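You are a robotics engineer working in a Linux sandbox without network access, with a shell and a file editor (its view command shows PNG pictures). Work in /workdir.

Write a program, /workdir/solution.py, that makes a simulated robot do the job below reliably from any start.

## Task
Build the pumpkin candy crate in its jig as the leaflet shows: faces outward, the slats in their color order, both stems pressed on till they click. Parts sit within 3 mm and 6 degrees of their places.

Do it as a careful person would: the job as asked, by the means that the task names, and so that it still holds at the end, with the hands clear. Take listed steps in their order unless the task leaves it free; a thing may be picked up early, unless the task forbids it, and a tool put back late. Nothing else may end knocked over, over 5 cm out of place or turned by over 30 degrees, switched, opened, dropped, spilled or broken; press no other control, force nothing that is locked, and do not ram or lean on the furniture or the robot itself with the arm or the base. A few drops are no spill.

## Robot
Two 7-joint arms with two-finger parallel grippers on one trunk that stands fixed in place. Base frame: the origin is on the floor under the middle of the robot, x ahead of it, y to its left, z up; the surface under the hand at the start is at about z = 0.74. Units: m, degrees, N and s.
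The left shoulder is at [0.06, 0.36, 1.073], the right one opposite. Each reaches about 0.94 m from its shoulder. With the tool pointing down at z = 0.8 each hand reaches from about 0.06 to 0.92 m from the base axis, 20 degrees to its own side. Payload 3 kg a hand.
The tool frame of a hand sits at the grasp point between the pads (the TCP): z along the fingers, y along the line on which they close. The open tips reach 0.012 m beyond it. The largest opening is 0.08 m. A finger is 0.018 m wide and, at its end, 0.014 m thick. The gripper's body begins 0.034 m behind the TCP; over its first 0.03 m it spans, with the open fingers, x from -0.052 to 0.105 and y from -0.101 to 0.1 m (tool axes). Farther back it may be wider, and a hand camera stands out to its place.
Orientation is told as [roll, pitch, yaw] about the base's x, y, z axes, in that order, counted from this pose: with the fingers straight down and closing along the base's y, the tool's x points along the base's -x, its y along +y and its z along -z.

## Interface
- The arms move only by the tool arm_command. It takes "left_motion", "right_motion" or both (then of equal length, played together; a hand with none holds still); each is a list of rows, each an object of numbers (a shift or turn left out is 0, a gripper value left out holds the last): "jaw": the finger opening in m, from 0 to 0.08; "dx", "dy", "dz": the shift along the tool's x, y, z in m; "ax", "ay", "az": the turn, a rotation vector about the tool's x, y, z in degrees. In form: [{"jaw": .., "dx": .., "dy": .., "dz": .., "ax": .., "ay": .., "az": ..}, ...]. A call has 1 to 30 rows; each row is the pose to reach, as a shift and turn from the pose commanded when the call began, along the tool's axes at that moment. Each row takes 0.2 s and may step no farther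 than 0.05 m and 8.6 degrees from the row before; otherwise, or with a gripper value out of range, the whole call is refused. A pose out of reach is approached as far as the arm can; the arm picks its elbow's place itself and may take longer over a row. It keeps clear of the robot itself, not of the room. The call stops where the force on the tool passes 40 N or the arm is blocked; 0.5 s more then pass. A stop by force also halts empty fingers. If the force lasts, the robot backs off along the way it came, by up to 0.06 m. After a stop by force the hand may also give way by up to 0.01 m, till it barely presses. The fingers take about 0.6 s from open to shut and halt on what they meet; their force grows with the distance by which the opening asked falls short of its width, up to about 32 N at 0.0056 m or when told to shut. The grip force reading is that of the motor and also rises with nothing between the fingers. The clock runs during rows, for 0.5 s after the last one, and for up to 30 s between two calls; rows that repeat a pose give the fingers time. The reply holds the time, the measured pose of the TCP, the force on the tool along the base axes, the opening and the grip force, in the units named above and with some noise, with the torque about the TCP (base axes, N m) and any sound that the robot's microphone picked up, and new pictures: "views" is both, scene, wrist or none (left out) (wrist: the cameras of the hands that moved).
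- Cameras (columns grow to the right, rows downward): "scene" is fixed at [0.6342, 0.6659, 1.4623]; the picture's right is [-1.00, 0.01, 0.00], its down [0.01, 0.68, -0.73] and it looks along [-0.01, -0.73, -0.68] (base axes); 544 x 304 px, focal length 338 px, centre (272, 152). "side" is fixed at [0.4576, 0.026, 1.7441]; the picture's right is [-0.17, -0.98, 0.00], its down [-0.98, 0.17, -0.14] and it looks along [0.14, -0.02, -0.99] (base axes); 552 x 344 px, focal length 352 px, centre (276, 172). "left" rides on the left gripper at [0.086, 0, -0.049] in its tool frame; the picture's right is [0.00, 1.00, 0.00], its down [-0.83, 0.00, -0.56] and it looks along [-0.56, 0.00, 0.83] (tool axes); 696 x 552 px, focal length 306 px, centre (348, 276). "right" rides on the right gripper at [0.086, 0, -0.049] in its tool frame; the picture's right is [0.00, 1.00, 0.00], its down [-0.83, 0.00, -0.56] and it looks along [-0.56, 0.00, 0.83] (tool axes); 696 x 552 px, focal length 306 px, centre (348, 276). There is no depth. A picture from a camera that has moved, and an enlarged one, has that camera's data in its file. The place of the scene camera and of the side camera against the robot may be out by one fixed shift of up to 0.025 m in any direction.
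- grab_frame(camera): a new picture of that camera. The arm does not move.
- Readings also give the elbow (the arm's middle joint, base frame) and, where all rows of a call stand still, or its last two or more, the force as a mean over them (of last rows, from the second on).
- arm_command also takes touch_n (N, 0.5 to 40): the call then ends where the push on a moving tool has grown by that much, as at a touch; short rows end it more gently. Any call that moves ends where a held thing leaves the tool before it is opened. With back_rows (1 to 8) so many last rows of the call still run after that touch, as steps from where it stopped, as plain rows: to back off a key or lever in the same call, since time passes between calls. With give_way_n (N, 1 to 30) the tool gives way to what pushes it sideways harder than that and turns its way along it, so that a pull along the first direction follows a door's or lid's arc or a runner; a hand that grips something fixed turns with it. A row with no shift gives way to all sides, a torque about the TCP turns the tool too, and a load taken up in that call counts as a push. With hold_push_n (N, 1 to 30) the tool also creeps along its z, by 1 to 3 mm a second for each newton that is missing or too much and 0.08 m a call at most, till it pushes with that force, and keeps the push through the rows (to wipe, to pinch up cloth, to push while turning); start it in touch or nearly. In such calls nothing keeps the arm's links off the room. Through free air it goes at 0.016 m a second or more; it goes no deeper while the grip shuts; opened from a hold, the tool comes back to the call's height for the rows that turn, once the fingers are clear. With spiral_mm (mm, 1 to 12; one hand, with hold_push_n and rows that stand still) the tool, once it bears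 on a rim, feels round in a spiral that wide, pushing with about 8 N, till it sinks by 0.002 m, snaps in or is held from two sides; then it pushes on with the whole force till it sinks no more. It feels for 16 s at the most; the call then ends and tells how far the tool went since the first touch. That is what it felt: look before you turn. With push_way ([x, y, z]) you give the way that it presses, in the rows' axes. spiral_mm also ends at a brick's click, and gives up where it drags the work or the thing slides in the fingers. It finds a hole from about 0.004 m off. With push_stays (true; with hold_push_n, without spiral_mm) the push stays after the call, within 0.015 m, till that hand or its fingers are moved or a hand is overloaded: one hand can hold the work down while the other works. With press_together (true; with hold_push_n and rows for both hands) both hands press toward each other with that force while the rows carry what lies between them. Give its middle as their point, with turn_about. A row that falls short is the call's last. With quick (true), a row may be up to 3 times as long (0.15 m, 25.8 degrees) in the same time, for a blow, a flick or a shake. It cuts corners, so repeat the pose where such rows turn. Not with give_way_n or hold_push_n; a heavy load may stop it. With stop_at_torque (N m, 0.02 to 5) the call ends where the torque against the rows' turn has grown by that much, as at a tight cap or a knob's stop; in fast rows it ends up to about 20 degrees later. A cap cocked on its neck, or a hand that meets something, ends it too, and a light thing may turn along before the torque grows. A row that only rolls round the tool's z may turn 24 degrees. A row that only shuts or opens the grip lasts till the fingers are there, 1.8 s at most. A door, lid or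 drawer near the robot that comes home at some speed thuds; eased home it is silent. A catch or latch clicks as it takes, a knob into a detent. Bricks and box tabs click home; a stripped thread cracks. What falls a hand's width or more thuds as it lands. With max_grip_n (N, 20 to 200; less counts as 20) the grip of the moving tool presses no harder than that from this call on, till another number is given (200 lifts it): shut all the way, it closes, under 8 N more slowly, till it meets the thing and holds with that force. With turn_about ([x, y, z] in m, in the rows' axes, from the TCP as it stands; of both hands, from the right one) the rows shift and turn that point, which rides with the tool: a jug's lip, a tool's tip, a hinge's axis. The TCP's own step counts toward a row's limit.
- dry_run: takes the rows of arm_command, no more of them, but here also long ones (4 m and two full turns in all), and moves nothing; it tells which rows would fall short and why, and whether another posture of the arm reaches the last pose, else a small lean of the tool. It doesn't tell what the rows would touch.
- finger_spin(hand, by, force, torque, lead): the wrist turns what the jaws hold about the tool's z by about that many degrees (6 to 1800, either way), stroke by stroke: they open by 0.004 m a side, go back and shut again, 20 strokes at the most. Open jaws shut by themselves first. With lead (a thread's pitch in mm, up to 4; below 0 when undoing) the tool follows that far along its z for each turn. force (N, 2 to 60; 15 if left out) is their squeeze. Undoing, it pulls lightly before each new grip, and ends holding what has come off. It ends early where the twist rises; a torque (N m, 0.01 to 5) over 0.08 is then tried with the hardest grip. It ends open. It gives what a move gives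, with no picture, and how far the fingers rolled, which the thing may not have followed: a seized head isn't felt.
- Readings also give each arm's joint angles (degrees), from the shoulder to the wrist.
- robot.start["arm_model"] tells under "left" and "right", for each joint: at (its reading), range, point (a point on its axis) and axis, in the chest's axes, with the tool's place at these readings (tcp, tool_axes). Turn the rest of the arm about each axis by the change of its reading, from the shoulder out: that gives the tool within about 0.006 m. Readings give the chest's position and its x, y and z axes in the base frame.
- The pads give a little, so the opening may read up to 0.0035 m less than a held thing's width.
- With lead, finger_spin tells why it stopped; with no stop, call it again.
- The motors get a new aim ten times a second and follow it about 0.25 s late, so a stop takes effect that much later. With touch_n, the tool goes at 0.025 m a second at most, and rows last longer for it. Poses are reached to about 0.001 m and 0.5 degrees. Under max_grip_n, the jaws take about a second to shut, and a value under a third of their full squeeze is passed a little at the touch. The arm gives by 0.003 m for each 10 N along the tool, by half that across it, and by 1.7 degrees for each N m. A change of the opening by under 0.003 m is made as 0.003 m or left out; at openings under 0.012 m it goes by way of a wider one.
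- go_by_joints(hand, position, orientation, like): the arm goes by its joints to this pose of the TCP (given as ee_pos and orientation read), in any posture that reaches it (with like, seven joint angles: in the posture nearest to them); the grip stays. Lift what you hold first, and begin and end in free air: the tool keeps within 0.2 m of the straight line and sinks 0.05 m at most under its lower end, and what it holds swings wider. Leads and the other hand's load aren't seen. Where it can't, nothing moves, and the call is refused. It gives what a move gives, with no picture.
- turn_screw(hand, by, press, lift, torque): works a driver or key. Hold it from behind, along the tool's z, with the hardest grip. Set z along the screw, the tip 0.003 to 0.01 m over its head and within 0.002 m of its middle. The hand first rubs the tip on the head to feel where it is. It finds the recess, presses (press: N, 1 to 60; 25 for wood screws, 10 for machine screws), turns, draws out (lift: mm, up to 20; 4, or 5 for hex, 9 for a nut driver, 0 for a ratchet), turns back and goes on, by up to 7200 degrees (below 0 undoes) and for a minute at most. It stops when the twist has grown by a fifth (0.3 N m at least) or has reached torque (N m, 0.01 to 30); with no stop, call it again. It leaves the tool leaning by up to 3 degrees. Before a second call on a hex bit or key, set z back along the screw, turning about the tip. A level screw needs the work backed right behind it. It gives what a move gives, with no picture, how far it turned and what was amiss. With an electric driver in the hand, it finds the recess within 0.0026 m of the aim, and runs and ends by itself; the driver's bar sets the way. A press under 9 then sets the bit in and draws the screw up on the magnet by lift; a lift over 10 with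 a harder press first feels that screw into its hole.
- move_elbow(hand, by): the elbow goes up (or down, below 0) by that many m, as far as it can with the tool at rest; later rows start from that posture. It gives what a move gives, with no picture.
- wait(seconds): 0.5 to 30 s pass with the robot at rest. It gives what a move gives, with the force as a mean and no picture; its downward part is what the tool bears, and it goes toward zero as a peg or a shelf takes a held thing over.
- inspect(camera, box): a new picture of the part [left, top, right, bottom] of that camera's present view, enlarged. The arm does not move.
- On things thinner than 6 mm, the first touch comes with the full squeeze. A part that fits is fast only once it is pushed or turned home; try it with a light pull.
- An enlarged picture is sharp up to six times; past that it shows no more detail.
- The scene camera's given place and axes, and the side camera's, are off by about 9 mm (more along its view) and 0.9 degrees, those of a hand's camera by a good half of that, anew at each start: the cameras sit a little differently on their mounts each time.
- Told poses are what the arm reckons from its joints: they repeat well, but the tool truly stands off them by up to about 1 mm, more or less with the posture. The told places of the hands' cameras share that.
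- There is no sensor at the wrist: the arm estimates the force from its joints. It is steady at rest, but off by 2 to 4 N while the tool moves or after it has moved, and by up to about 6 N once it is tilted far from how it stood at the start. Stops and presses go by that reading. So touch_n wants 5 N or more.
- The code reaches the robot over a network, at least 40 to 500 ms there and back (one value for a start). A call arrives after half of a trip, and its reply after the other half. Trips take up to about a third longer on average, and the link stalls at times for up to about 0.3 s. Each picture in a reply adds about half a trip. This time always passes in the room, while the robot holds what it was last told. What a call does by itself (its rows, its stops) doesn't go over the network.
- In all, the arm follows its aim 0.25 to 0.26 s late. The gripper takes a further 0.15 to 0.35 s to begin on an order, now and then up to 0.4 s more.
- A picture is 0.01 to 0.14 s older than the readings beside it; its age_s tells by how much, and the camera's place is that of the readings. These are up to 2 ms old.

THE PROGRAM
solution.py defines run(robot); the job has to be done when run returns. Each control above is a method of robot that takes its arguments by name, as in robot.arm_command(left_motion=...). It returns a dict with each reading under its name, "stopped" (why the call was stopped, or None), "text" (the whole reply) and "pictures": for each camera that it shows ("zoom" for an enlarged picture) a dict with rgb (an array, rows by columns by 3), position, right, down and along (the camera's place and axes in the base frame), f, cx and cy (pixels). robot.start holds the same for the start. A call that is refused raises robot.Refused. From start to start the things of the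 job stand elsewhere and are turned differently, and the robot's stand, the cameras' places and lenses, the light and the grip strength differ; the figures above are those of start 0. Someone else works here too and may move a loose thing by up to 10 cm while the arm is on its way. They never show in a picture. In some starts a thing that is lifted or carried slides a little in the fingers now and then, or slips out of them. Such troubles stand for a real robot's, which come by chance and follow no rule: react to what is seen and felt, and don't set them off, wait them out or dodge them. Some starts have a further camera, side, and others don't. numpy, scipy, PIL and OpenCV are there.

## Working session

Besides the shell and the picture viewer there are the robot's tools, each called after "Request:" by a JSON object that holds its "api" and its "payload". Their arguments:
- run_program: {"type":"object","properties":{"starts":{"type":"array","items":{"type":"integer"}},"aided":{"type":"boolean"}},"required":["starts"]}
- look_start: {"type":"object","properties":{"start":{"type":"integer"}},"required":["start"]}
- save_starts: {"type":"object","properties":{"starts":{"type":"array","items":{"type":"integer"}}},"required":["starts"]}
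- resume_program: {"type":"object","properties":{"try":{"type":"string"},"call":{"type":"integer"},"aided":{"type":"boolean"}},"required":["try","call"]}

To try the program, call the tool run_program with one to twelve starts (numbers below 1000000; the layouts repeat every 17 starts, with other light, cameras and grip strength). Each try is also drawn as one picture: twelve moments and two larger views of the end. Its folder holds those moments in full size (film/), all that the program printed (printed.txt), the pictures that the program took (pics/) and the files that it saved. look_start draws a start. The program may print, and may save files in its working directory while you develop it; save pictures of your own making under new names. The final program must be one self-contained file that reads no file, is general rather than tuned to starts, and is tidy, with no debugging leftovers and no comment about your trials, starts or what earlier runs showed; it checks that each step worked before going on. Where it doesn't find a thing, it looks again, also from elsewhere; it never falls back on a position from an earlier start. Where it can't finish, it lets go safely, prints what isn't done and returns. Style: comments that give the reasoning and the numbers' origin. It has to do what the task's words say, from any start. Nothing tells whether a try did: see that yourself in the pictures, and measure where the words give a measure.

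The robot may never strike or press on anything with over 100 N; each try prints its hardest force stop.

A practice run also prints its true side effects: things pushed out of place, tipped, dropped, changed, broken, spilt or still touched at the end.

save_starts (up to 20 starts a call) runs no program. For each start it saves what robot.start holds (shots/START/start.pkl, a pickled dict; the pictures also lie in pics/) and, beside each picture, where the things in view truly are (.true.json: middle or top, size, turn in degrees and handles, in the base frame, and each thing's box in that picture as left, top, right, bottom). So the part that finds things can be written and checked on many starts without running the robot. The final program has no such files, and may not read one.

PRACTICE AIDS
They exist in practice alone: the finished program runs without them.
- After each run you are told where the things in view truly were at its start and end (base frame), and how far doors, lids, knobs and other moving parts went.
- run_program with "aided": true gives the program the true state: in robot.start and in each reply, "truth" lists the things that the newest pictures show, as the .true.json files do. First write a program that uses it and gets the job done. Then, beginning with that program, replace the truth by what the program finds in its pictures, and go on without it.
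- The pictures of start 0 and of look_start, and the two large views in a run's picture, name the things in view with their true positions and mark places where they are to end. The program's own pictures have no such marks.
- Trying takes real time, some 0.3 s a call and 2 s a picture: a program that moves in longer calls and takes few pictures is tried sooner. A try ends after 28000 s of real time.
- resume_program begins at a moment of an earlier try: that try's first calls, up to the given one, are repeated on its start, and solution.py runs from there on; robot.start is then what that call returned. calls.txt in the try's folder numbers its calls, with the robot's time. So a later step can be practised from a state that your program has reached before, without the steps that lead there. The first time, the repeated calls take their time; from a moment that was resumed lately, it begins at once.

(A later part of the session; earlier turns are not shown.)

View /tmp/a.png

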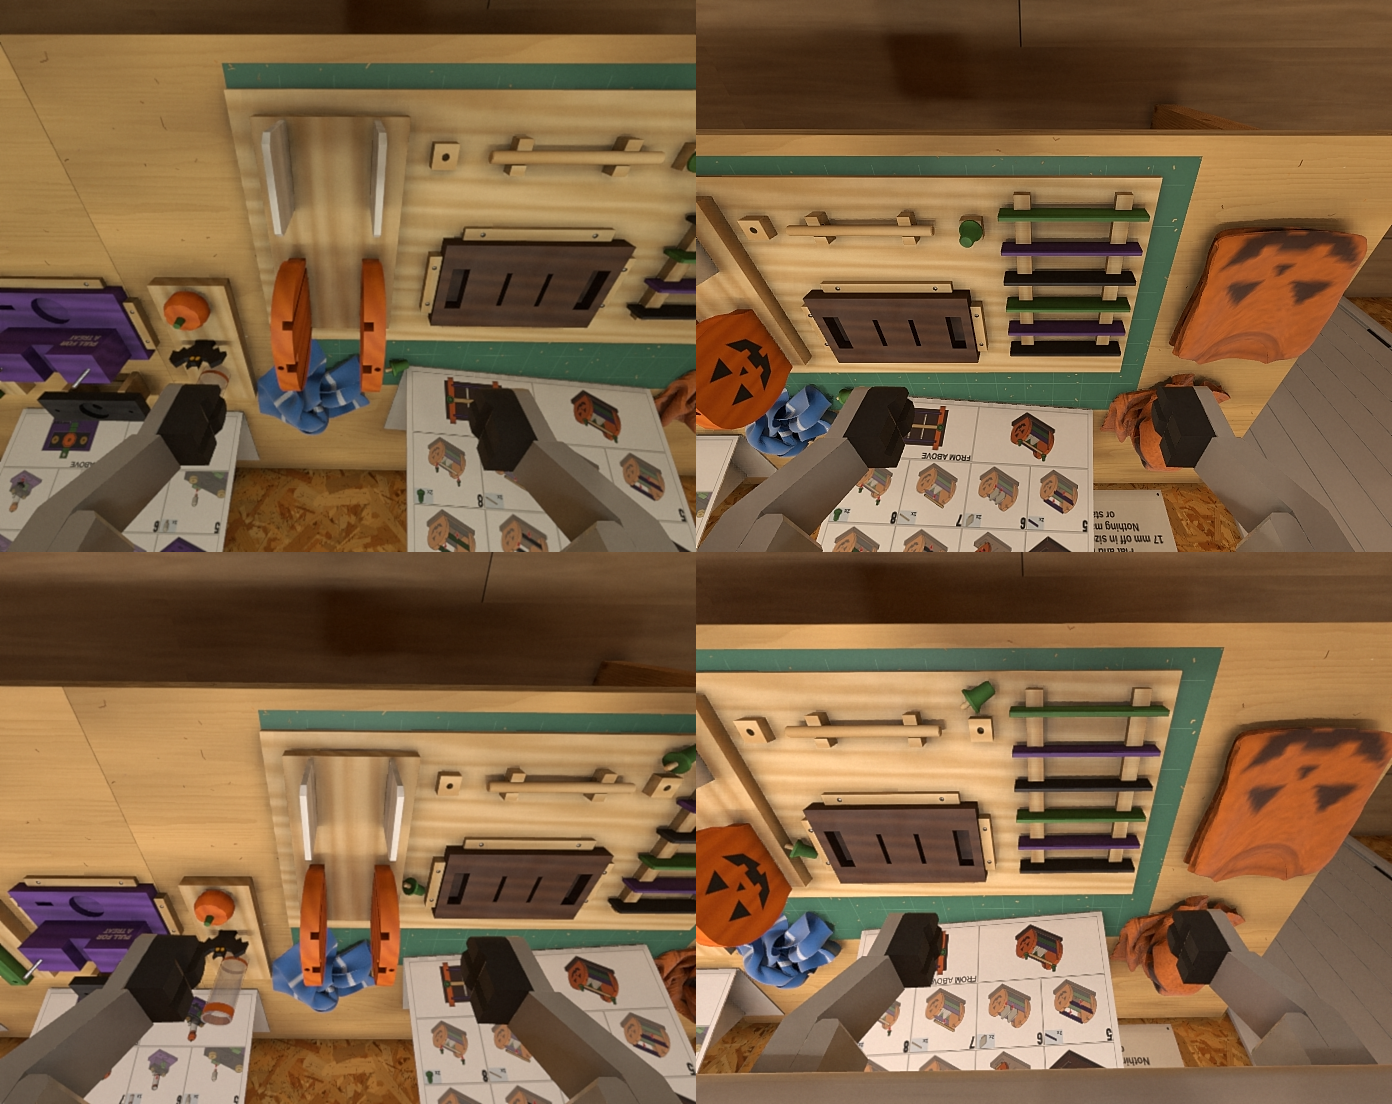

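View /tmp/b.png

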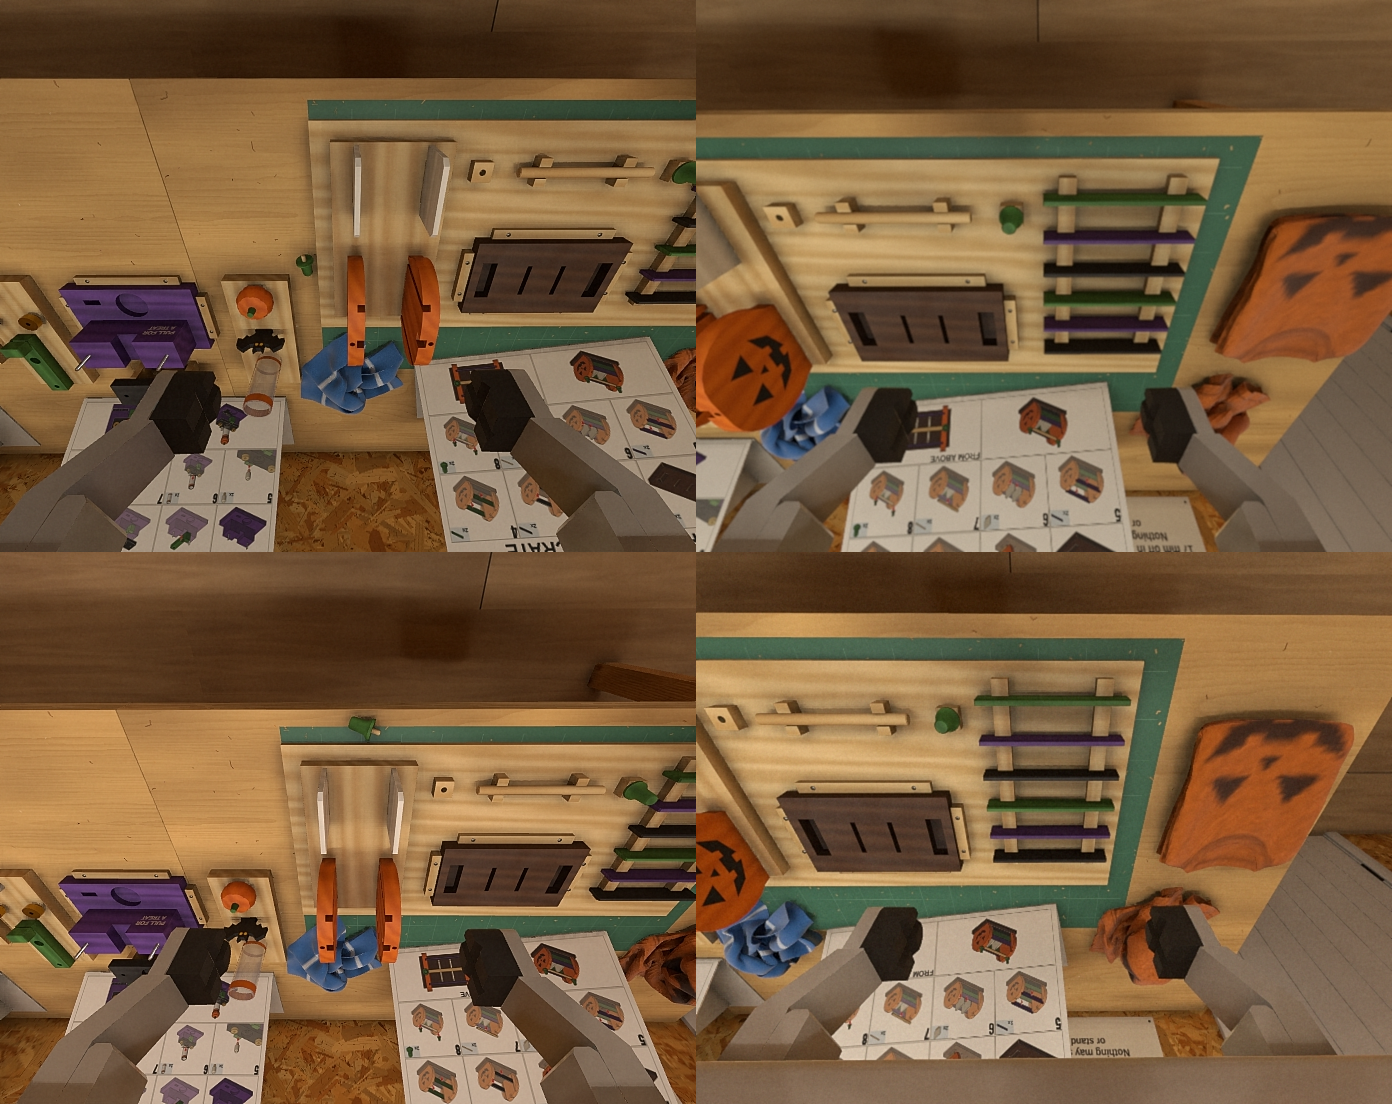

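```bash
mkdir -p /workdir/dev && cd /workdir && cat > dev/lib0.py <<'E'
import numpy as np, pickle
from scipy.spatial.transform import Rotation as Rot
R0 = np.diag([-1., 1., -1.])
def rpy(r=0, p=0, y=0):
    return Rot.from_euler('xyz', [r, p, y], degrees=True).as_matrix() @ R0
class Arm:
    def __init__(s, robot, hand):
        s.robot, s.hand = robot, hand
        s.read(robot.start); s.sync()
    def read(s, r):
        s.last = r
        s.mp = np.array(r[s.hand + '_ee_pos'], float); s.mR = rpy(*r[s.hand + '_orientation'])
        s.force = np.array(r[s.hand + '_contact_force']); s.width = r[s.hand + '_gripper_width']
    def sync(s):
        s.p, s.R = s.mp.copy(), s.mR.copy()
    def rows(s, p, R, step, turn):
        d = s.R.T @ (p - s.p); a = Rot.from_matrix(s.R.T @ R).as_rotvec(degrees=True)
        n = int(max(1, np.ceil(np.linalg.norm(d) / step), np.ceil(np.linalg.norm(a) / turn)))
        return d, a, n
    def move(s, p=None, R=None, jaw=None, step=0.04, turn=8, hold=0, **kw):
        p = s.p if p is None else np.array(p, float); R = s.R if R is None else R
        while True:
            d, a, n = s.rows(p, R, step, turn)
            m = min(n, 30 - hold)
            rows = []
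            for i in list(range(1, m + 1)) + [m] * hold:
                row = dict(zip(('dx', 'dy', 'dz', 'ax', 'ay', 'az'), map(float, np.r_[d, a] * i / n)))
                if jaw is not None: row['jaw'] = float(jaw)
                rows.append(row)
            r = s.robot.arm_command(**{s.hand + '_motion': rows}, **kw)
            s.p = s.p + s.R @ d * m / n; s.R = s.R @ Rot.from_rotvec(a * m / n, degrees=True).as_matrix()
            s.read(r)
            if r['stopped']:
                print(s.hand, 'stopped:', r['stopped']); s.sync(); return r
            if m == n: return r
    def pic(s):
        return s.robot.grab_frame(camera=s.hand)['pictures'][s.hand]
    def look(s, target, dist, el, az):
        """camera at dist from target, looking el below the level, toward az"""
        R = rpy(0, -(56 - el), az)
        along = R @ np.array([-0.56, 0, 0.83]); along /= np.linalg.norm(along)
        p = np.array(target) - along * dist - R @ np.array([0.086, 0, -0.049])
        r = s.move(p, R)
        print('look', target, 'tcp', p.round(3), 'err', (s.mp - p).round(4), Rot.from_matrix(s.mR.T @ R).as_rotvec(degrees=True).round(2))
        return s.pic()
E
cat dev/lib0.py > solution.py; cat >> solution.py <<'E'
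def run(robot):
    L, Rr = Arm(robot, 'left'), Arm(robot, 'right')
    Rr.move([0.5,-0.35,1.08])
    L.move([0.6,0.1,1.1])
    L.look([1.0,0.07,0.9],0.33,25,0)
    r=robot.inspect(camera='left', box=[100,50,600,450])
    print(r['text'])
    L.look([1.0,0.07,0.85],0.36,35,0)
    L.look([0.75,0.01,0.76],0.25,80,0)
    robot.inspect(camera='left', box=[200,160,500,400])
    L.look([0.68,0.245,0.76],0.25,80,0)
    L.look([0.6,0.05,0.76],0.2,80,0)
    L.move([0.55,0.35,1.05],rpy())
    Rr.look([0.76,-0.22,0.85],0.25,85,0)
    robot.inspect(camera='right', box=[200,120,500,400])
    Rr.look([0.766,-0.18,0.82],0.3,40,-90)
    robot.inspect(camera='right', box=[220,160,480,400])
    Rr.move([0.7,-0.22,1.05],rpy())
    Rr.look([0.766,-0.265,0.82],0.3,40,90)
    robot.inspect(camera='right', box=[220,160,480,400])
    print(Rr.last['text'])
E
```

```text
(no output)
```

Request:
{"api": "run_program", "payload": {"starts": [0], "aided": true}}

```text
start 0: the program ran to its end; ended at 31 s after 25 calls; force stops 0; side effects: none; picture: runs/002_start0/film.png
truly, at the start (base frame, m): pumpkin end middle [0.766, -0.18, 0.815], turned 90.0 degrees; crate divider middle [0.606, -0.18, 0.794], turned -90.0 degrees; pumpkin end middle [0.766, -0.265, 0.815], turned -90.0 degrees; crate divider middle [0.606, -0.265, 0.794], turned -90.0 degrees; black crate slat middle [0.66, 0.245, 0.765], turned -90.0 degrees; black crate slat middle [0.786, 0.245, 0.765], turned -90.0 degrees; green crate slat middle [0.576, 0.245, 0.765], turned -90.0 degrees; green crate slat middle [0.702, 0.245, 0.765], turned -90.0 degrees; purple crate slat middle [0.618, 0.245, 0.765], turned -90.0 degrees; purple crate slat middle [0.744, 0.245, 0.765], turned -90.0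 degrees; dowel handle middle [0.595, 0.01, 0.765], turned -90.0 degrees; pumpkin stem middle [0.596, 0.132, 0.772], turned -90.0 degrees; pumpkin stem middle [0.631, -0.102, 0.76], turned 105.0 degrees; folded orange t-shirt middle [0.706, 0.496, 0.771], turned -89.0 degrees; folded orange t-shirt middle [0.716, 0.5, 0.75], turned -91.0 degrees; crate assembly board middle [0.701, 0.01, 0.753], turned -90.0 degrees
truly, at the end (base frame, m): pumpkin end middle [0.766, -0.18, 0.815], turned 90.0 degrees; crate divider middle [0.606, -0.18, 0.794], turned -90.0 degrees; pumpkin end middle [0.766, -0.265, 0.815], turned -90.0 degrees; crate divider middle [0.606, -0.265, 0.794], turned -90.0 degrees; black crate slat middle [0.66, 0.245, 0.765], turned -90.0 degrees; black crate slat middle [0.786, 0.245, 0.765], turned -90.0 degrees; green crate slat middle [0.576, 0.245, 0.765], turned -90.0 degrees; green crate slat middle [0.702, 0.245, 0.765], turned -90.0 degrees; purple crate slat middle [0.618, 0.245, 0.765], turned -90.0 degrees; purple crate slat middle [0.744, 0.245, 0.765], turned -90.0 degrees; dowel handle middle [0.595, 0.01, 0.765], turned -90.0 degrees; pumpkin stem middle [0.596, 0.132, 0.772], turned -90.0 degrees; pumpkin stem middle [0.631, -0.102, 0.76], turned 105.0 degrees; pumpkin lid middle [0.786, -0.415, 0.777], turned -90.0 degrees; plywood bat middle [0.858, -0.415, 0.776], turned -90.0 degrees; hopper tube middle [0.928, -0.415, 0.81], turned -90.0 degrees
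look [1.0, 0.07, 0.9] tcp [0.8   0.07  1.042] err [-0.0001  0.0005  0.0003] [-0.1 -0.2  0. ]
1.38 times; it has an f, cx and cy of its own
look [1.0, 0.07, 0.85] tcp [0.803 0.07  1.042] err [-0.0002  0.      0.0009] [-0.04  0.3  -0.09]
look [0.75, 0.01, 0.76] tcp [0.765 0.01  0.926] err [0.0191 0.0294 0.0575] [ 0.04 22.5  -0.2 ]
look [0.68, 0.245, 0.76] tcp [0.695 0.245 0.926] err [0.0241 0.0296 0.0313] [ 0.07 22.5  -0.29]
look [0.6, 0.05, 0.76] tcp [0.624 0.05  0.877] err [0.0492 0.0297 0.0072] [ 0.22 22.4  -0.06]
look [0.76, -0.22, 0.85] tcp [ 0.79  -0.22   1.014] err [-0.0468 -0.0204  0.0105] [-0.11  4.7  -0.19]
look [0.766, -0.18, 0.82] tcp [ 0.766 -0.046  0.989] err [-0.0441 -0.0203  0.0091] [ 4.49 -0.04 -1.45]
look [0.766, -0.265, 0.82] tcp [ 0.766 -0.399  0.989] err [-0.0448 -0.0209  0.009 ] [-4.59 -0.04  1.45]
clock: 30.8
left_ee_pos: [0.538, 0.3798, 1.0159]
left_orientation: [0.1, -22.4, 0.0]
left_contact_force: [1.1, 0.9, -1.4]
left_wrist_torque: [-0.05, -0.11, -0.01]
left_gripper_width: 0.0799
left_gripper_force: 0.0
left_joint angles: [-3.1, -15.2, 0.9, 152.4, 2.8, 20.5, -4.6]
left_elbow: [0.0569, 0.3592, 1.4001]
right_ee_pos: [0.7212, -0.4196, 0.9984]
right_orientation: [-5.0, -15.9, 91.5]
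right_contact_force: [1.7, -1.2, 0.3]
right_wrist_torque: [0.19, 0.07, -0.04]
right_gripper_width: 0.0799
right_gripper_force: 0.0
right_joint angles: [-6.7, 23.0, -2.4, 99.0, 20.7, 57.7, -110.8]
right_elbow: [0.2581, -0.387, 1.3319]
right joints allow a turn about the tool's z of: [240.0, -100.0]
chest position: [0.0, -0.0, 1.0729]
chest axes: [[1.0, 0.0, 0.0], [0.0, 1.0, 0.0], [0.0, 0.0, 1.0]]
```

```bash
cd /workdir/runs/002_start0; ls . pics; cat calls.txt | cut -c1-400
```

```text
.:
calls.txt
film
film.png
pics
printed.txt
solution.py

pics:
000_left.json
000_left.png
000_right.json
000_right.png
000_scene.json
000_scene.png
000_side.json
000_side.png
005_left.json
005_left.png
006_zoom.json
006_zoom.png
008_left.json
008_left.png
010_left.json
010_left.png
011_zoom.json
011_zoom.png
014_left.json
014_left.png
016_left.json
016_left.png
020_right.json
020_right.png
021_zoom.json
021_zoom.png
023_right.json
023_right.png
024_zoom.json
024_zoom.png
028_right.json
028_right.png
029_zoom.json
029_zoom.png
1 2.0 s arm_command
2 4.3 s arm_command
3 6.2 s arm_command
4 6.3 s grab_frame
5 6.4 s inspect
6 8.2 s arm_command
7 8.3 s grab_frame
8 9.8 s arm_command
9 9.9 s grab_frame
10 10.0 s inspect
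11 12.4 s arm_command
12 12.5 s grab_frame
13 14.3 s arm_command
14 14.4 s grab_frame
15 16.9 s arm_command
16 19.5 s arm_command
17 19.6 s grab_frame
18 19.7 s inspect
19 23.1 s arm_command
20 23.2 s grab_frame
21 23.3 s inspect
22 27.1 s arm_command
23 30.8 s arm_command
24 30.9 s grab_frame
25 31.0 s inspect
```

View /workdir/runs/002_start0/pics/005_left.png

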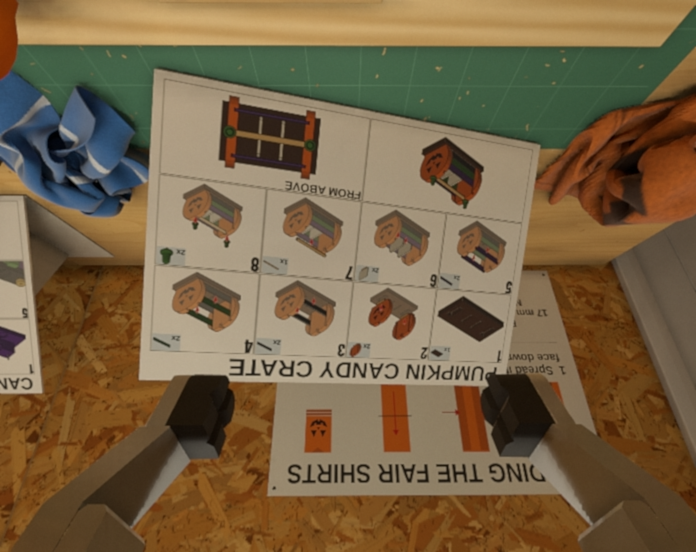

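View /workdir/runs/002_start0/pics/006_zoom.png

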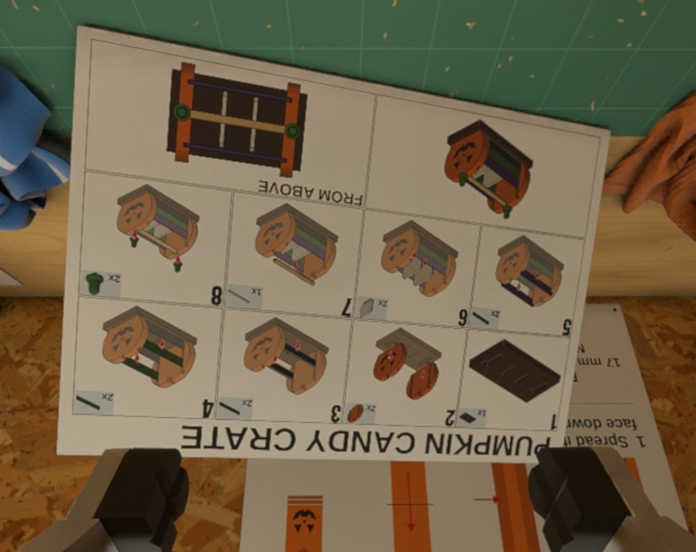

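```bash
cd /workdir; cat > dev/mont.py <<'E'
import sys, numpy as np
from PIL import Image, ImageDraw
def mont(files, out, cols=2, w=None, flip=False):
    ims=[Image.open(f).convert('RGB') for f in files]
    if flip: ims=[i.rotate(180) for i in ims]
    if w: ims=[i.resize((w,int(i.height*w/i.width)),Image.LANCZOS) for i in ims]
    W=max(i.width for i in ims); H=max(i.height for i in ims)
    rows=(len(ims)+cols-1)//cols
    M=Image.new('RGB',(W*cols,H*rows))
    for k,(i,f) in enumerate(zip(ims,files)):
        d=ImageDraw.Draw(i); d.text((3,3),f.split('/')[-1],fill=(255,255,0))
        M.paste(i,(k%cols*W,k//cols*H))
    M.save(out)
if __name__=='__main__':
    a=sys.argv[1:]
    cols=2;w=None;flip=False
    while a[0].startswith('-'):
        o=a.pop(0)
        if o=='-c': cols=int(a.pop(0))
        if o=='-w': w=int(a.pop(0))
        if o=='-f': flip=True
    mont(a[1:],a[0],cols,w,flip)
E
P=runs/002_start0/pics; python3 dev/mont.py -f /tmp/a.png $P/011_zoom.png $P/021_zoom.png $P/024_zoom.png $P/029_zoom.png
```

```text
(no output)
```

View /tmp/a.png

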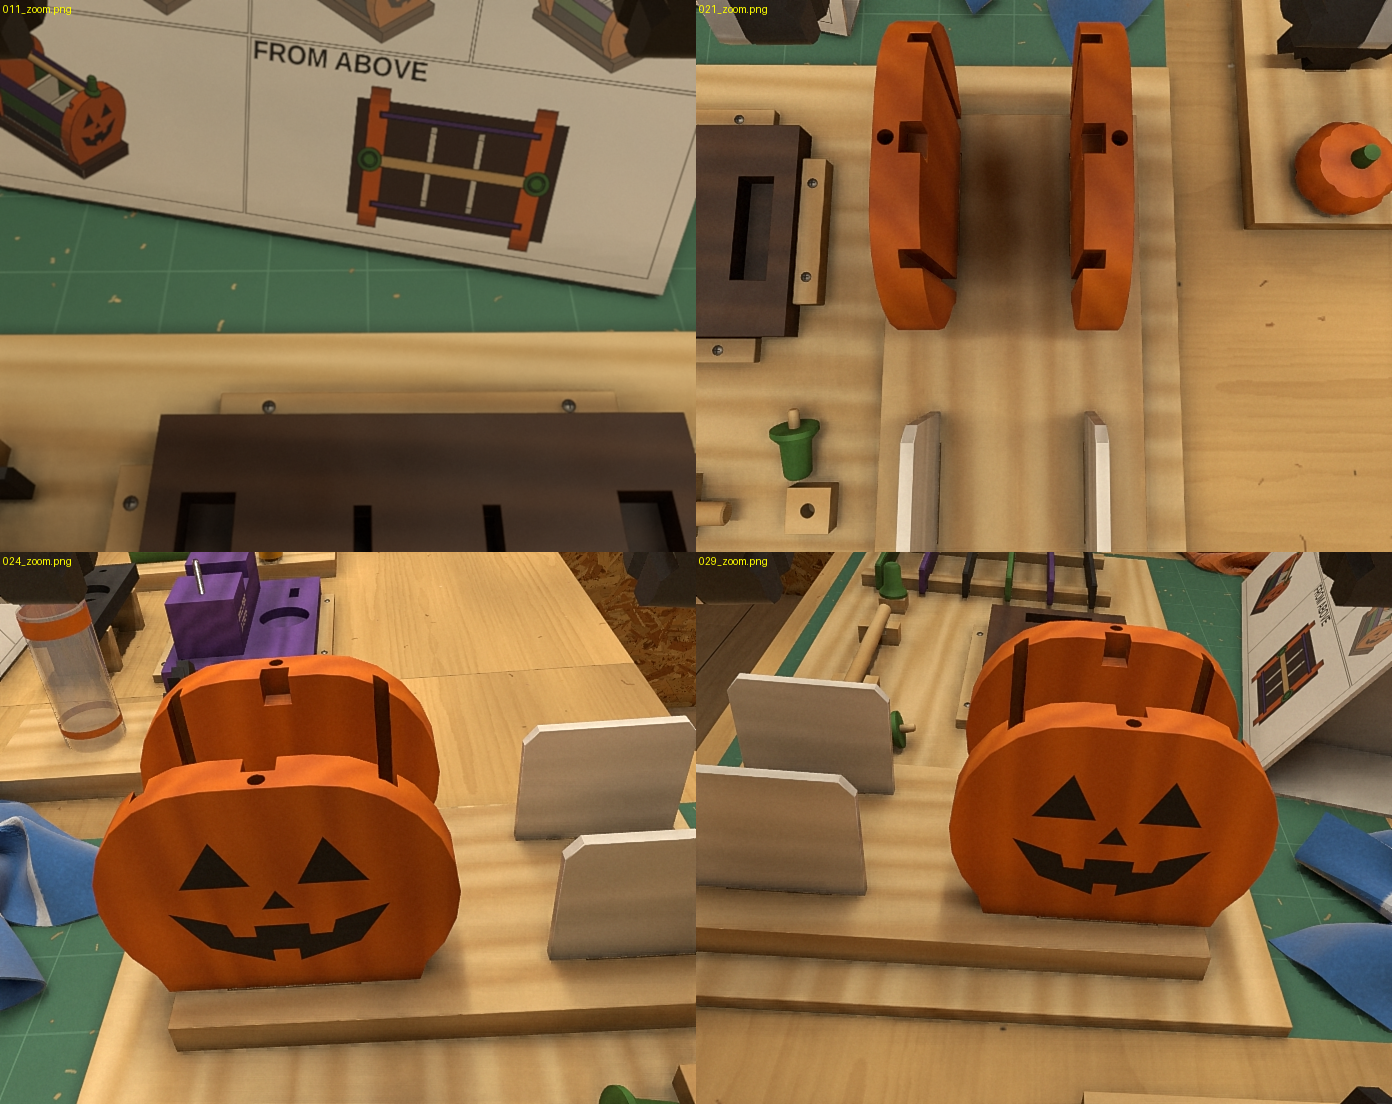

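```bash
cd /workdir; python3 - <<'E'
s=open('dev/lib0.py').read()
s=s.replace("""            if m == n: return r
""","""            e = np.linalg.norm(s.mp - s.p); ea = Rot.from_matrix(s.mR.T @ s.R).magnitude() * 57.3
            if e > 0.004 or ea > 2:
                print('SHORT', round(e, 4), round(ea, 1), {k: v for k, v in r.items() if k not in ('text', 'pictures', 'truth') and not k.startswith(('chest', 'left' if s.hand == 'right' else 'right'))}, r['text'][:300]); s.sync(); return r
            if m == n: return r
""")
open('dev/lib0.py','w').write(s)
E
cat dev/lib0.py > solution.py; cat >> solution.py <<'E'
def zoom(robot, arm, pic, P, half):
    d=np.array(P)-pic['position']; z=d@pic['along']; u=pic['cx']+pic['f']*(d@pic['right'])/z; v=pic['cy']+pic['f']*(d@pic['down'])/z
    return robot.inspect(camera=arm.hand, box=[int(u-half*1.26),int(v-half),int(u+half*1.26),int(v+half)])
def run(robot):
    L, Rr = Arm(robot, 'left'), Arm(robot, 'right')
    Rr.move([0.5,-0.35,1.08])
    L.move([0.6,0.1,1.1])
    L.look([1.0,0.07,0.9],0.33,25,0)
    for box in ([340,270,520,380],[145,255,345,370],[350,190,530,300],[150,170,350,280],[190,80,350,190],[390,115,510,220]):
        robot.inspect(camera='left', box=box)
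    L.look([1.0,0.07,0.85],0.36,35,0)
    L.look([0.75,0.01,0.76],0.25,80,0)
    print(L.last['text'])
    d=robot.dry_run(left_motion=[{'dz':0.05,'ay':20},{'dz':0.05,'ay':-20},{'dx':-0.3}])
    print(d)
    L.look([0.75,0.01,0.76],0.25,80,0)
    print(L.last['text'])
E
```

```text
(no output)
```

Request:
{"api": "run_program", "payload": {"starts": [1], "aided": true}}

```text
start 1: the program ran to its end; ended at 12 s after 17 calls; force stops 0; side effects: none; picture: runs/003_start1/film.png
truly, at the start (base frame, m): pumpkin end middle [0.766, -0.18, 0.815], turned 90.0 degrees; crate divider middle [0.606, -0.18, 0.794], turned -90.0 degrees; pumpkin end middle [0.766, -0.265, 0.815], turned -90.0 degrees; crate divider middle [0.606, -0.265, 0.794], turned -90.0 degrees; black crate slat middle [0.66, 0.245, 0.765], turned -90.0 degrees; black crate slat middle [0.786, 0.245, 0.765], turned -90.0 degrees; green crate slat middle [0.576, 0.245, 0.765], turned -90.0 degrees; green crate slat middle [0.702, 0.245, 0.765], turned -90.0 degrees; purple crate slat middle [0.618, 0.245, 0.765], turned -90.0 degrees; purple crate slat middle [0.744, 0.245, 0.765], turned -90.0 degrees; dowel handle middle [0.595, 0.01, 0.765], turned -90.0 degrees; pumpkin stem middle [0.596, 0.132, 0.772], turned -90.0 degrees; pumpkin stem middle [0.919, -0.128, 0.751], turned -172.0 degrees; crate assembly board middle [0.701, 0.01, 0.753], turned -90.0 degrees; crate floor middle [0.751, 0.01, 0.759], turned -90.0 degrees; pumpkin lid middle [0.786, -0.415, 0.777], turned -90.0 degrees
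truly, at the end (base frame, m): pumpkin end middle [0.766, -0.18, 0.815], turned 90.0 degrees; crate divider middle [0.606, -0.18, 0.794], turned -90.0 degrees; pumpkin end middle [0.766, -0.265, 0.815], turned -90.0 degrees; crate divider middle [0.606, -0.265, 0.794], turned -90.0 degrees; black crate slat middle [0.66, 0.245, 0.765], turned -90.0 degrees; black crate slat middle [0.786, 0.245, 0.765], turned -90.0 degrees; green crate slat middle [0.576, 0.245, 0.765], turned -90.0 degrees; green crate slat middle [0.702, 0.245, 0.765], turned -90.0 degrees; purple crate slat middle [0.618, 0.245, 0.765], turned -90.0 degrees; purple crate slat middle [0.744, 0.245, 0.765], turned -90.0 degrees; dowel handle middle [0.595, 0.01, 0.765], turned -90.0 degrees; pumpkin stem middle [0.596, 0.132, 0.772], turned -90.0 degrees; pumpkin stem middle [0.919, -0.128, 0.751], turned -172.0 degrees; crate floor middle [0.751, 0.01, 0.759], turned -90.0 degrees; crate assembly board middle [0.701, 0.01, 0.753], turned -90.0 degrees; crate leaflet middle [1.045, 0.086, 0.873], turned -97.0 degrees
t_top_z': [0.753, 0.791]}, {'name': 'pumpkin stem', 'centre': [0.919, -0.128, 0.751], 'size': [0.026, 0.026, 0.038], 'yaw': -172.0, 'tilt': 103, 'foot_top_z': [0.731, 0.771]}, {'name': 'crate floor', 'centre': [0.751, 0.01, 0.759], 'size': [0.21, 0.124, 0.02], 'yaw': -90.0, 'tilt': 0, 'foot_top_z': [0.749, 0.769]}, {'name': 'crate assembly board', 'centre': [0.701, 0.01, 0.753], 'size': [0.66, 0.32, 0.027], 'yaw': -90.0, 'tilt': 0, 'foot_top_z': [0.74, 0.767]}, {'name': 'crate leaflet', 'centre': [1.045, 0.086, 0.873], 'size': [0.42, 0.193, 0.265], 'yaw': -97.0, 'tilt': 0, 'foot_top_z': [0.74, 1.005]}], 'pictures': {}}
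SHORT 0.0659 22.1 {'stopped': None, 'clock': 11.4, 'left_ee_pos': [0.7831, 0.0393, 0.9827], 'left_orientation': [-0.1, 1.9, 0.1], 'left_contact_force': [-0.7, 0.3, -0.5], 'left_wrist_torque': [0.15, 0.03, 0.05], 'left_gripper_width': 0.08, 'left_gripper_force': 0.0, 'left_joint angles': [21.4, 66.7, 8.6, 25.5, -7.0, 89.8, 25.2], 'left_elbow': [0.3559, 0.231, 1.123], 'left hand out of reach, approached as far as the arm can': 'row 1 (row 1: the arm is stretched; short by 0.022 m and 7.0 degrees)', "left joints allow a turn about the tool's z of": [240.0, -90.0]} clock: 11.4
left_ee_pos: [0.7831, 0.0393, 0.9827]
left_orientation: [-0.1, 1.9, 0.1]
left_contact_force: [-0.7, 0.3, -0.5]
left_wrist_torque: [0.15, 0.03, 0.05]
left_gripper_width: 0.08
left_gripper_force: 0.0
left_joint angles: [21.4, 66.7, 8.6, 25.5, -7.0, 89.8, 25.2]
left_elbow: [0.3559, 0.231, 1
look [0.75, 0.01, 0.76] tcp [0.765 0.01  0.926] err [0.0179 0.0293 0.0562] [-0.12 22.1   0.08]
clock: 11.4
left_ee_pos: [0.7831, 0.0393, 0.9827]
left_orientation: [-0.1, 1.9, 0.1]
left_contact_force: [-0.7, 0.3, -0.5]
left_wrist_torque: [0.15, 0.03, 0.05]
left_gripper_width: 0.08
left_gripper_force: 0.0
left_joint angles: [21.4, 66.7, 8.6, 25.5, -7.0, 89.8, 25.2]
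left_elbow: [0.3559, 0.231, 1.123]
left hand out of reach, approached as far as the arm can: row 1 (row 1: the arm is stretched; short by 0.022 m and 7.0 degrees)
right_ee_pos: [0.5006, -0.3494, 1.0798]
right_orientation: [0.0, -0.1, 0.0]
right_contact_force: [0.9, -0.3, -0.6]
right_wrist_torque: [-0.13, 0.14, -0.08]
right_gripper_width: 0.08
right_gripper_force: 0.0
right_joint angles: [3.6, -18.9, -2.1, 137.6, -0.8, 61.2, 2.0]
right_elbow: [0.036, -0.3648, 1.3989]
left joints allow a turn about the tool's z of: [240.0, -90.0]
chest position: [-0.0001, -0.0, 1.0728]
chest axes: [[1.0, 0.0, 0.0], [0.0, 1.0, 0.0], [0.0, 0.0, 1.0]]
```

```bash
cd /workdir; P=runs/003_start1/pics; ls $P/*zoom.png; python3 dev/mont.py -f /tmp/a.png $P/*zoom.png; head -c 3000 runs/003_start1/printed.txt | tail -c 1500
```

```text
runs/003_start1/pics/006_zoom.png
runs/003_start1/pics/007_zoom.png
runs/003_start1/pics/008_zoom.png
runs/003_start1/pics/009_zoom.png
runs/003_start1/pics/010_zoom.png
runs/003_start1/pics/011_zoom.png
ed as far as the arm can: row 4 (row 4: the arm is stretched; short by 0.021 m and 7.0 degrees)
right_ee_pos: [0.5006, -0.3493, 1.0799]
right_orientation: [0.0, -0.1, 0.0]
right_contact_force: [0.9, -0.2, -0.5]
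right_wrist_torque: [-0.16, 0.14, -0.07]
right_gripper_width: 0.08
right_gripper_force: 0.0
right_joint angles: [3.6, -18.9, -2.1, 137.6, -0.8, 61.2, 2.0]
right_elbow: [0.036, -0.3648, 1.3989]
left joints allow a turn about the tool's z of: [240.0, -90.0]
chest position: [-0.0001, 0.0001, 1.0728]
chest axes: [[1.0, 0.0, 0.0], [0.0, 1.0, -0.0001], [0.0, 0.0001, 1.0]]
{'stopped': None, 'text': 'left hand would fall short: row 1, 2, 3 (row 1: the arm is stretched; short by 0.049 m and 19.0 degrees; no clear posture reaches the last pose from here)', 'left hand would fall short': 'row 1, 2, 3 (row 1: the arm is stretched; short by 0.049 m and 19.0 degrees; no clear posture reaches the last pose from here)', 'truth': [{'name': 'pumpkin end', 'centre': [0.766, -0.18, 0.815], 'size': [0.02, 0.15, 0.127], 'yaw': 90.0, 'tilt': 0, 'foot_top_z': [0.752, 0.879]}, {'name': 'crate divider', 'centre': [0.606, -0.18, 0.794], 'size': [0.006, 0.085, 0.085], 'yaw': -90.0, 'tilt': 0, 'foot_top_z': [0.752, 0.837]}, {'name': 'pumpkin end', 'centre': [0.766, -0.265, 0.815], 'size': [0.02, 0.15, 0.127], 'yaw': -90.0, 'tilt': 0, 'foot_top_z': [0.752, 0.879]}, {'name': 'crate divider', 'centre': [0.606, -0.265, 0.794], 'size': [0.006, 0.085, 0.085], 'yaw': -90.0, 'tilt': 0, 'foot_top_z': [0.752
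```

View /tmp/a.png

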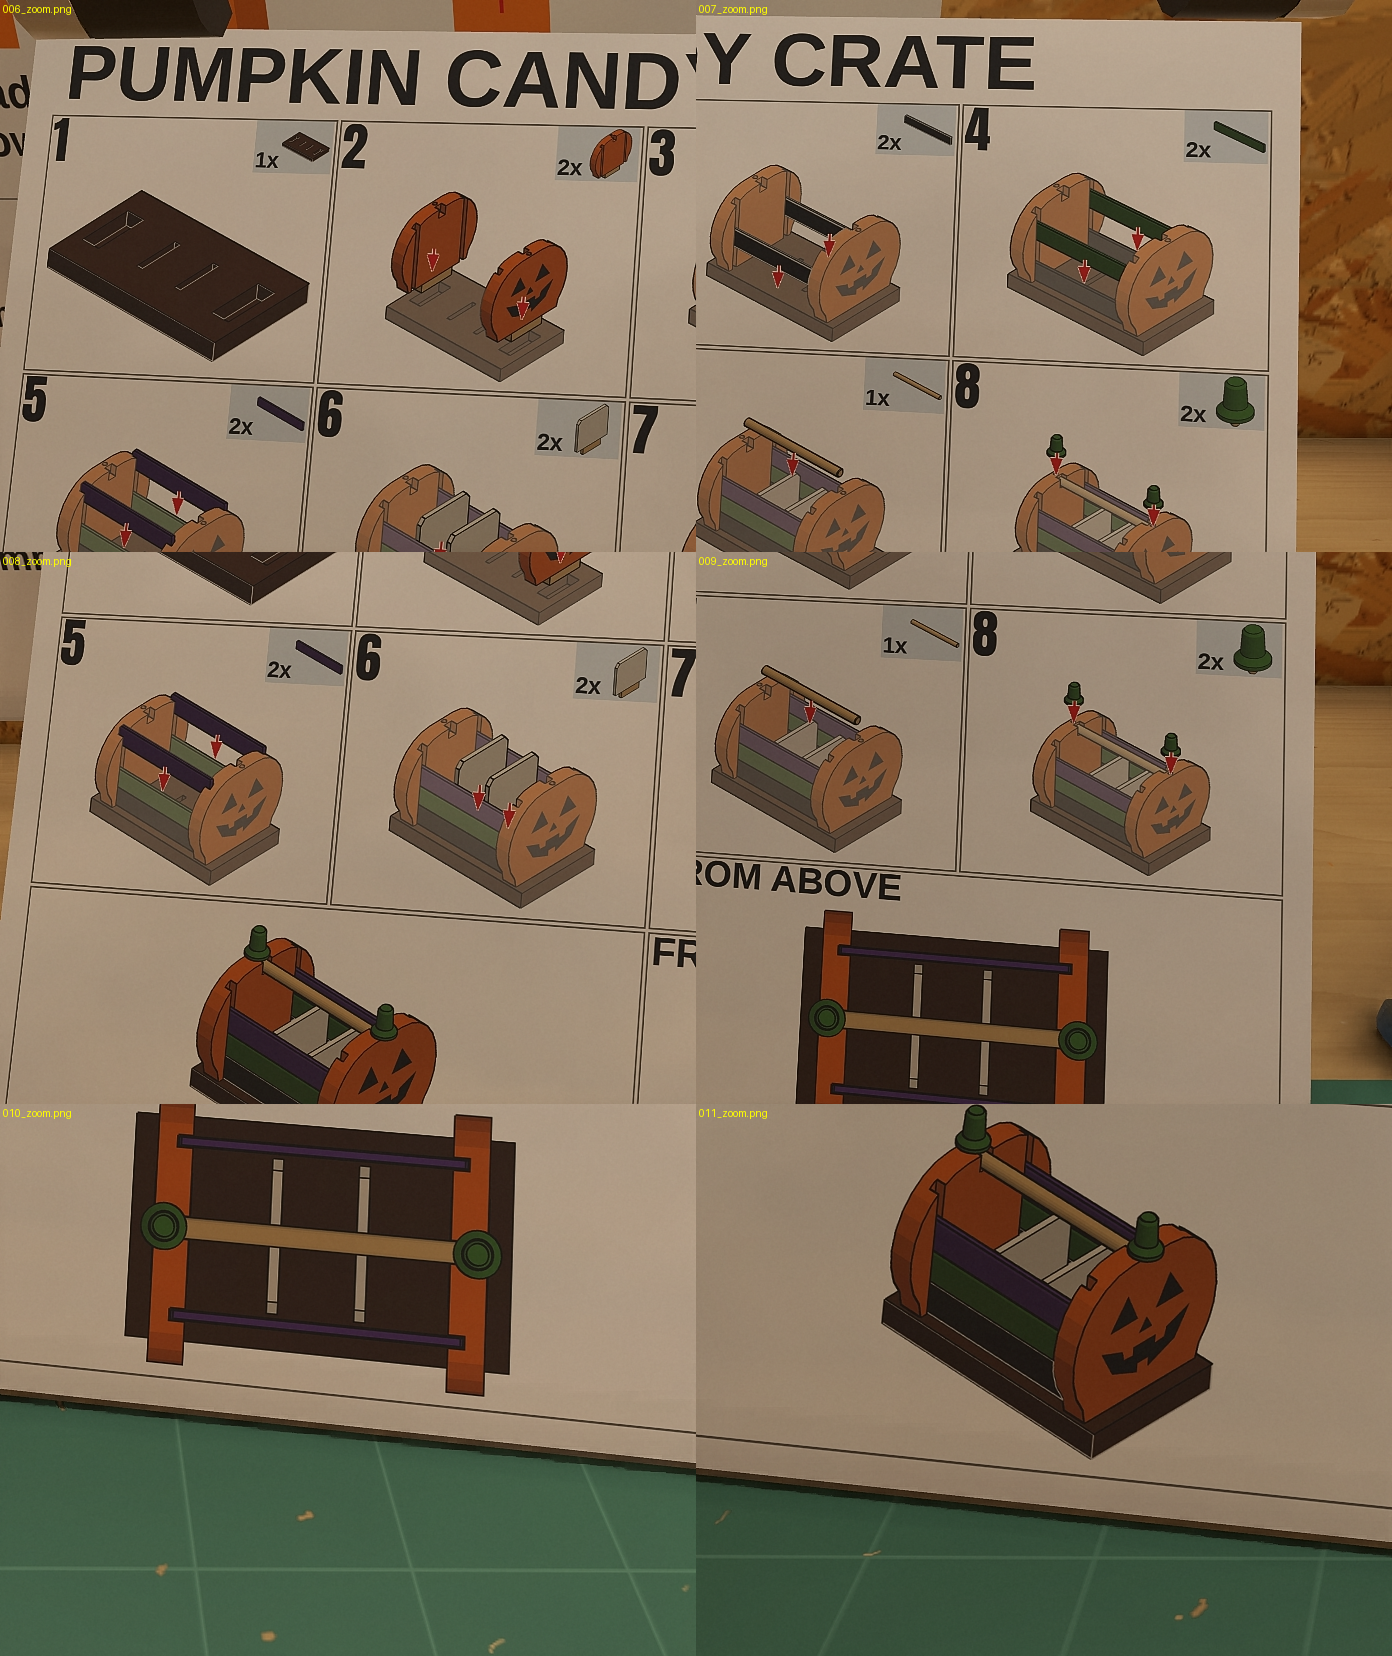

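```bash
cd /workdir
cat dev/lib0.py > solution.py; cat >> solution.py <<'E'
SAVE=[]
def zoom(robot, arm, pic, P, half, tag):
    d=np.array(P)-pic['position']; z=d@pic['along']; u=pic['cx']+pic['f']*(d@pic['right'])/z; v=pic['cy']+pic['f']*(d@pic['down'])/z
    u=np.clip(u,half*1.26+1,695-half*1.26); v=np.clip(v,half+1,551-half)
    r=robot.inspect(camera=arm.hand, box=[int(u-half*1.26),int(v-half),int(u+half*1.26),int(v+half)])
    SAVE.append(dict(tag=tag+'_z',hand=arm.hand,p=arm.mp,R=arm.mR,pic=r['pictures']['zoom'],other=dict(r)))
def shot(robot,arm,tag,target,dist,el,az,half=None):
    pic=arm.look(target,dist,el,az)
    SAVE.append(dict(tag=tag,hand=arm.hand,p=arm.mp,R=arm.mR,pic=pic))
    if half: zoom(robot,arm,pic,target,half,tag)
def run(robot):
    L, Rr = Arm(robot, 'left'), Arm(robot, 'right')
    Rr.move([0.5,-0.4,1.08])
    F=[0.751,0.01,0.769]
    shot(robot,L,'floor0',F,0.26,56,0,130)
    shot(robot,L,'floor1',F,0.26,56,-70,130)
    shot(robot,L,'floor2',F,0.26,40,-30,130)
    shot(robot,L,'floor3',F,0.26,56,60,130)
    shot(robot,L,'slats0',[0.68,0.245,0.765],0.26,56,0,170)
    shot(robot,L,'slats1',[0.68,0.245,0.765],0.26,56,-80,170)
    shot(robot,L,'dowel0',[0.595,0.01,0.765],0.24,56,0,150)
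    shot(robot,L,'stem0',[0.596,0.132,0.772],0.2,35,0,50)
    shot(robot,L,'dowel1',[0.595,0.01,0.765],0.24,45,-60,130)
    L.move([0.55,0.25,1.0],rpy())
    shot(robot,Rr,'ends0',[0.766,-0.22,0.86],0.2,56,0,130)
    shot(robot,Rr,'ends1',[0.766,-0.22,0.86],0.2,56,60,130)
    shot(robot,Rr,'ends2',[0.766,-0.22,0.86],0.2,56,-60,130)
    Rr.move([0.766,-0.18,0.93],rpy(),jaw=0.05)
    Rr.move([0.766,-0.18,0.865],hold=1)
    print(Rr.move(jaw=0.0,hold=2)['text'][-700:])
    SAVE.append(dict(tag='held_end',hand='right',p=Rr.mp,R=Rr.mR,pic=Rr.pic()))
    Rr.move([0.766,-0.18,0.90],step=0.01)
    Rr.move([0.62,-0.18,1.0]); Rr.move([0.6,-0.1,1.0],rpy(0,0,180-1e-3)) if 0 else None
    Rr.move([0.6,-0.1,1.0],hold=2)
    print('held',Rr.mp,Rr.force,Rr.width)
    shot(robot,L,'end_face',[0.6,-0.1,0.95],0.3,10,-90,110)
    shot(robot,L,'grip_a',[0.6,-0.1,1.05],0.3,5,-90,150)
    Rr.move(R=rpy(0,0,90),hold=2)
    print('held',Rr.mp,Rr.force,Rr.width)
    shot(robot,L,'grip_b',[0.6,-0.1,1.02],0.36,5,-90,150)
    Rr.move(R=rpy(0,0,-90),hold=2)
    Rr.move(R=rpy(0,0,-140),hold=2)
    print('held',Rr.mp,Rr.force,Rr.width)
    shot(robot,L,'end_back',[0.6,-0.1,0.95],0.3,10,-90,110)
    Rr.move(R=rpy(0,0,0))
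    Rr.move([0.766,-0.18,1.0]); Rr.move([0.766,-0.18,0.89],hold=1)
    Rr.move([0.766,-0.18,0.863],step=0.005,touch_n=8); print('back',Rr.mp,Rr.force)
    Rr.move(jaw=0.04,hold=2); Rr.move([0.766,-0.18,0.93]); Rr.move([0.606,-0.18,0.93]); Rr.move([0.606,-0.18,0.83],hold=1)
    Rr.move(jaw=0.0,hold=2); Rr.move([0.606,-0.18,0.87],step=0.01); Rr.move([0.6,-0.1,1.0],hold=2)
    print('held',Rr.mp,Rr.force,Rr.width)
    shot(robot,L,'div_face',[0.6,-0.1,0.97],0.3,10,-90,80)
    Rr.move(R=rpy(0,0,70),hold=2)
    shot(robot,L,'div_edge',[0.6,-0.1,0.97],0.3,10,-90,80)
    for s in SAVE: s.pop('other',None)
    pickle.dump(SAVE,open('meas.pkl','wb'))
E
```

```text
(no output)
```

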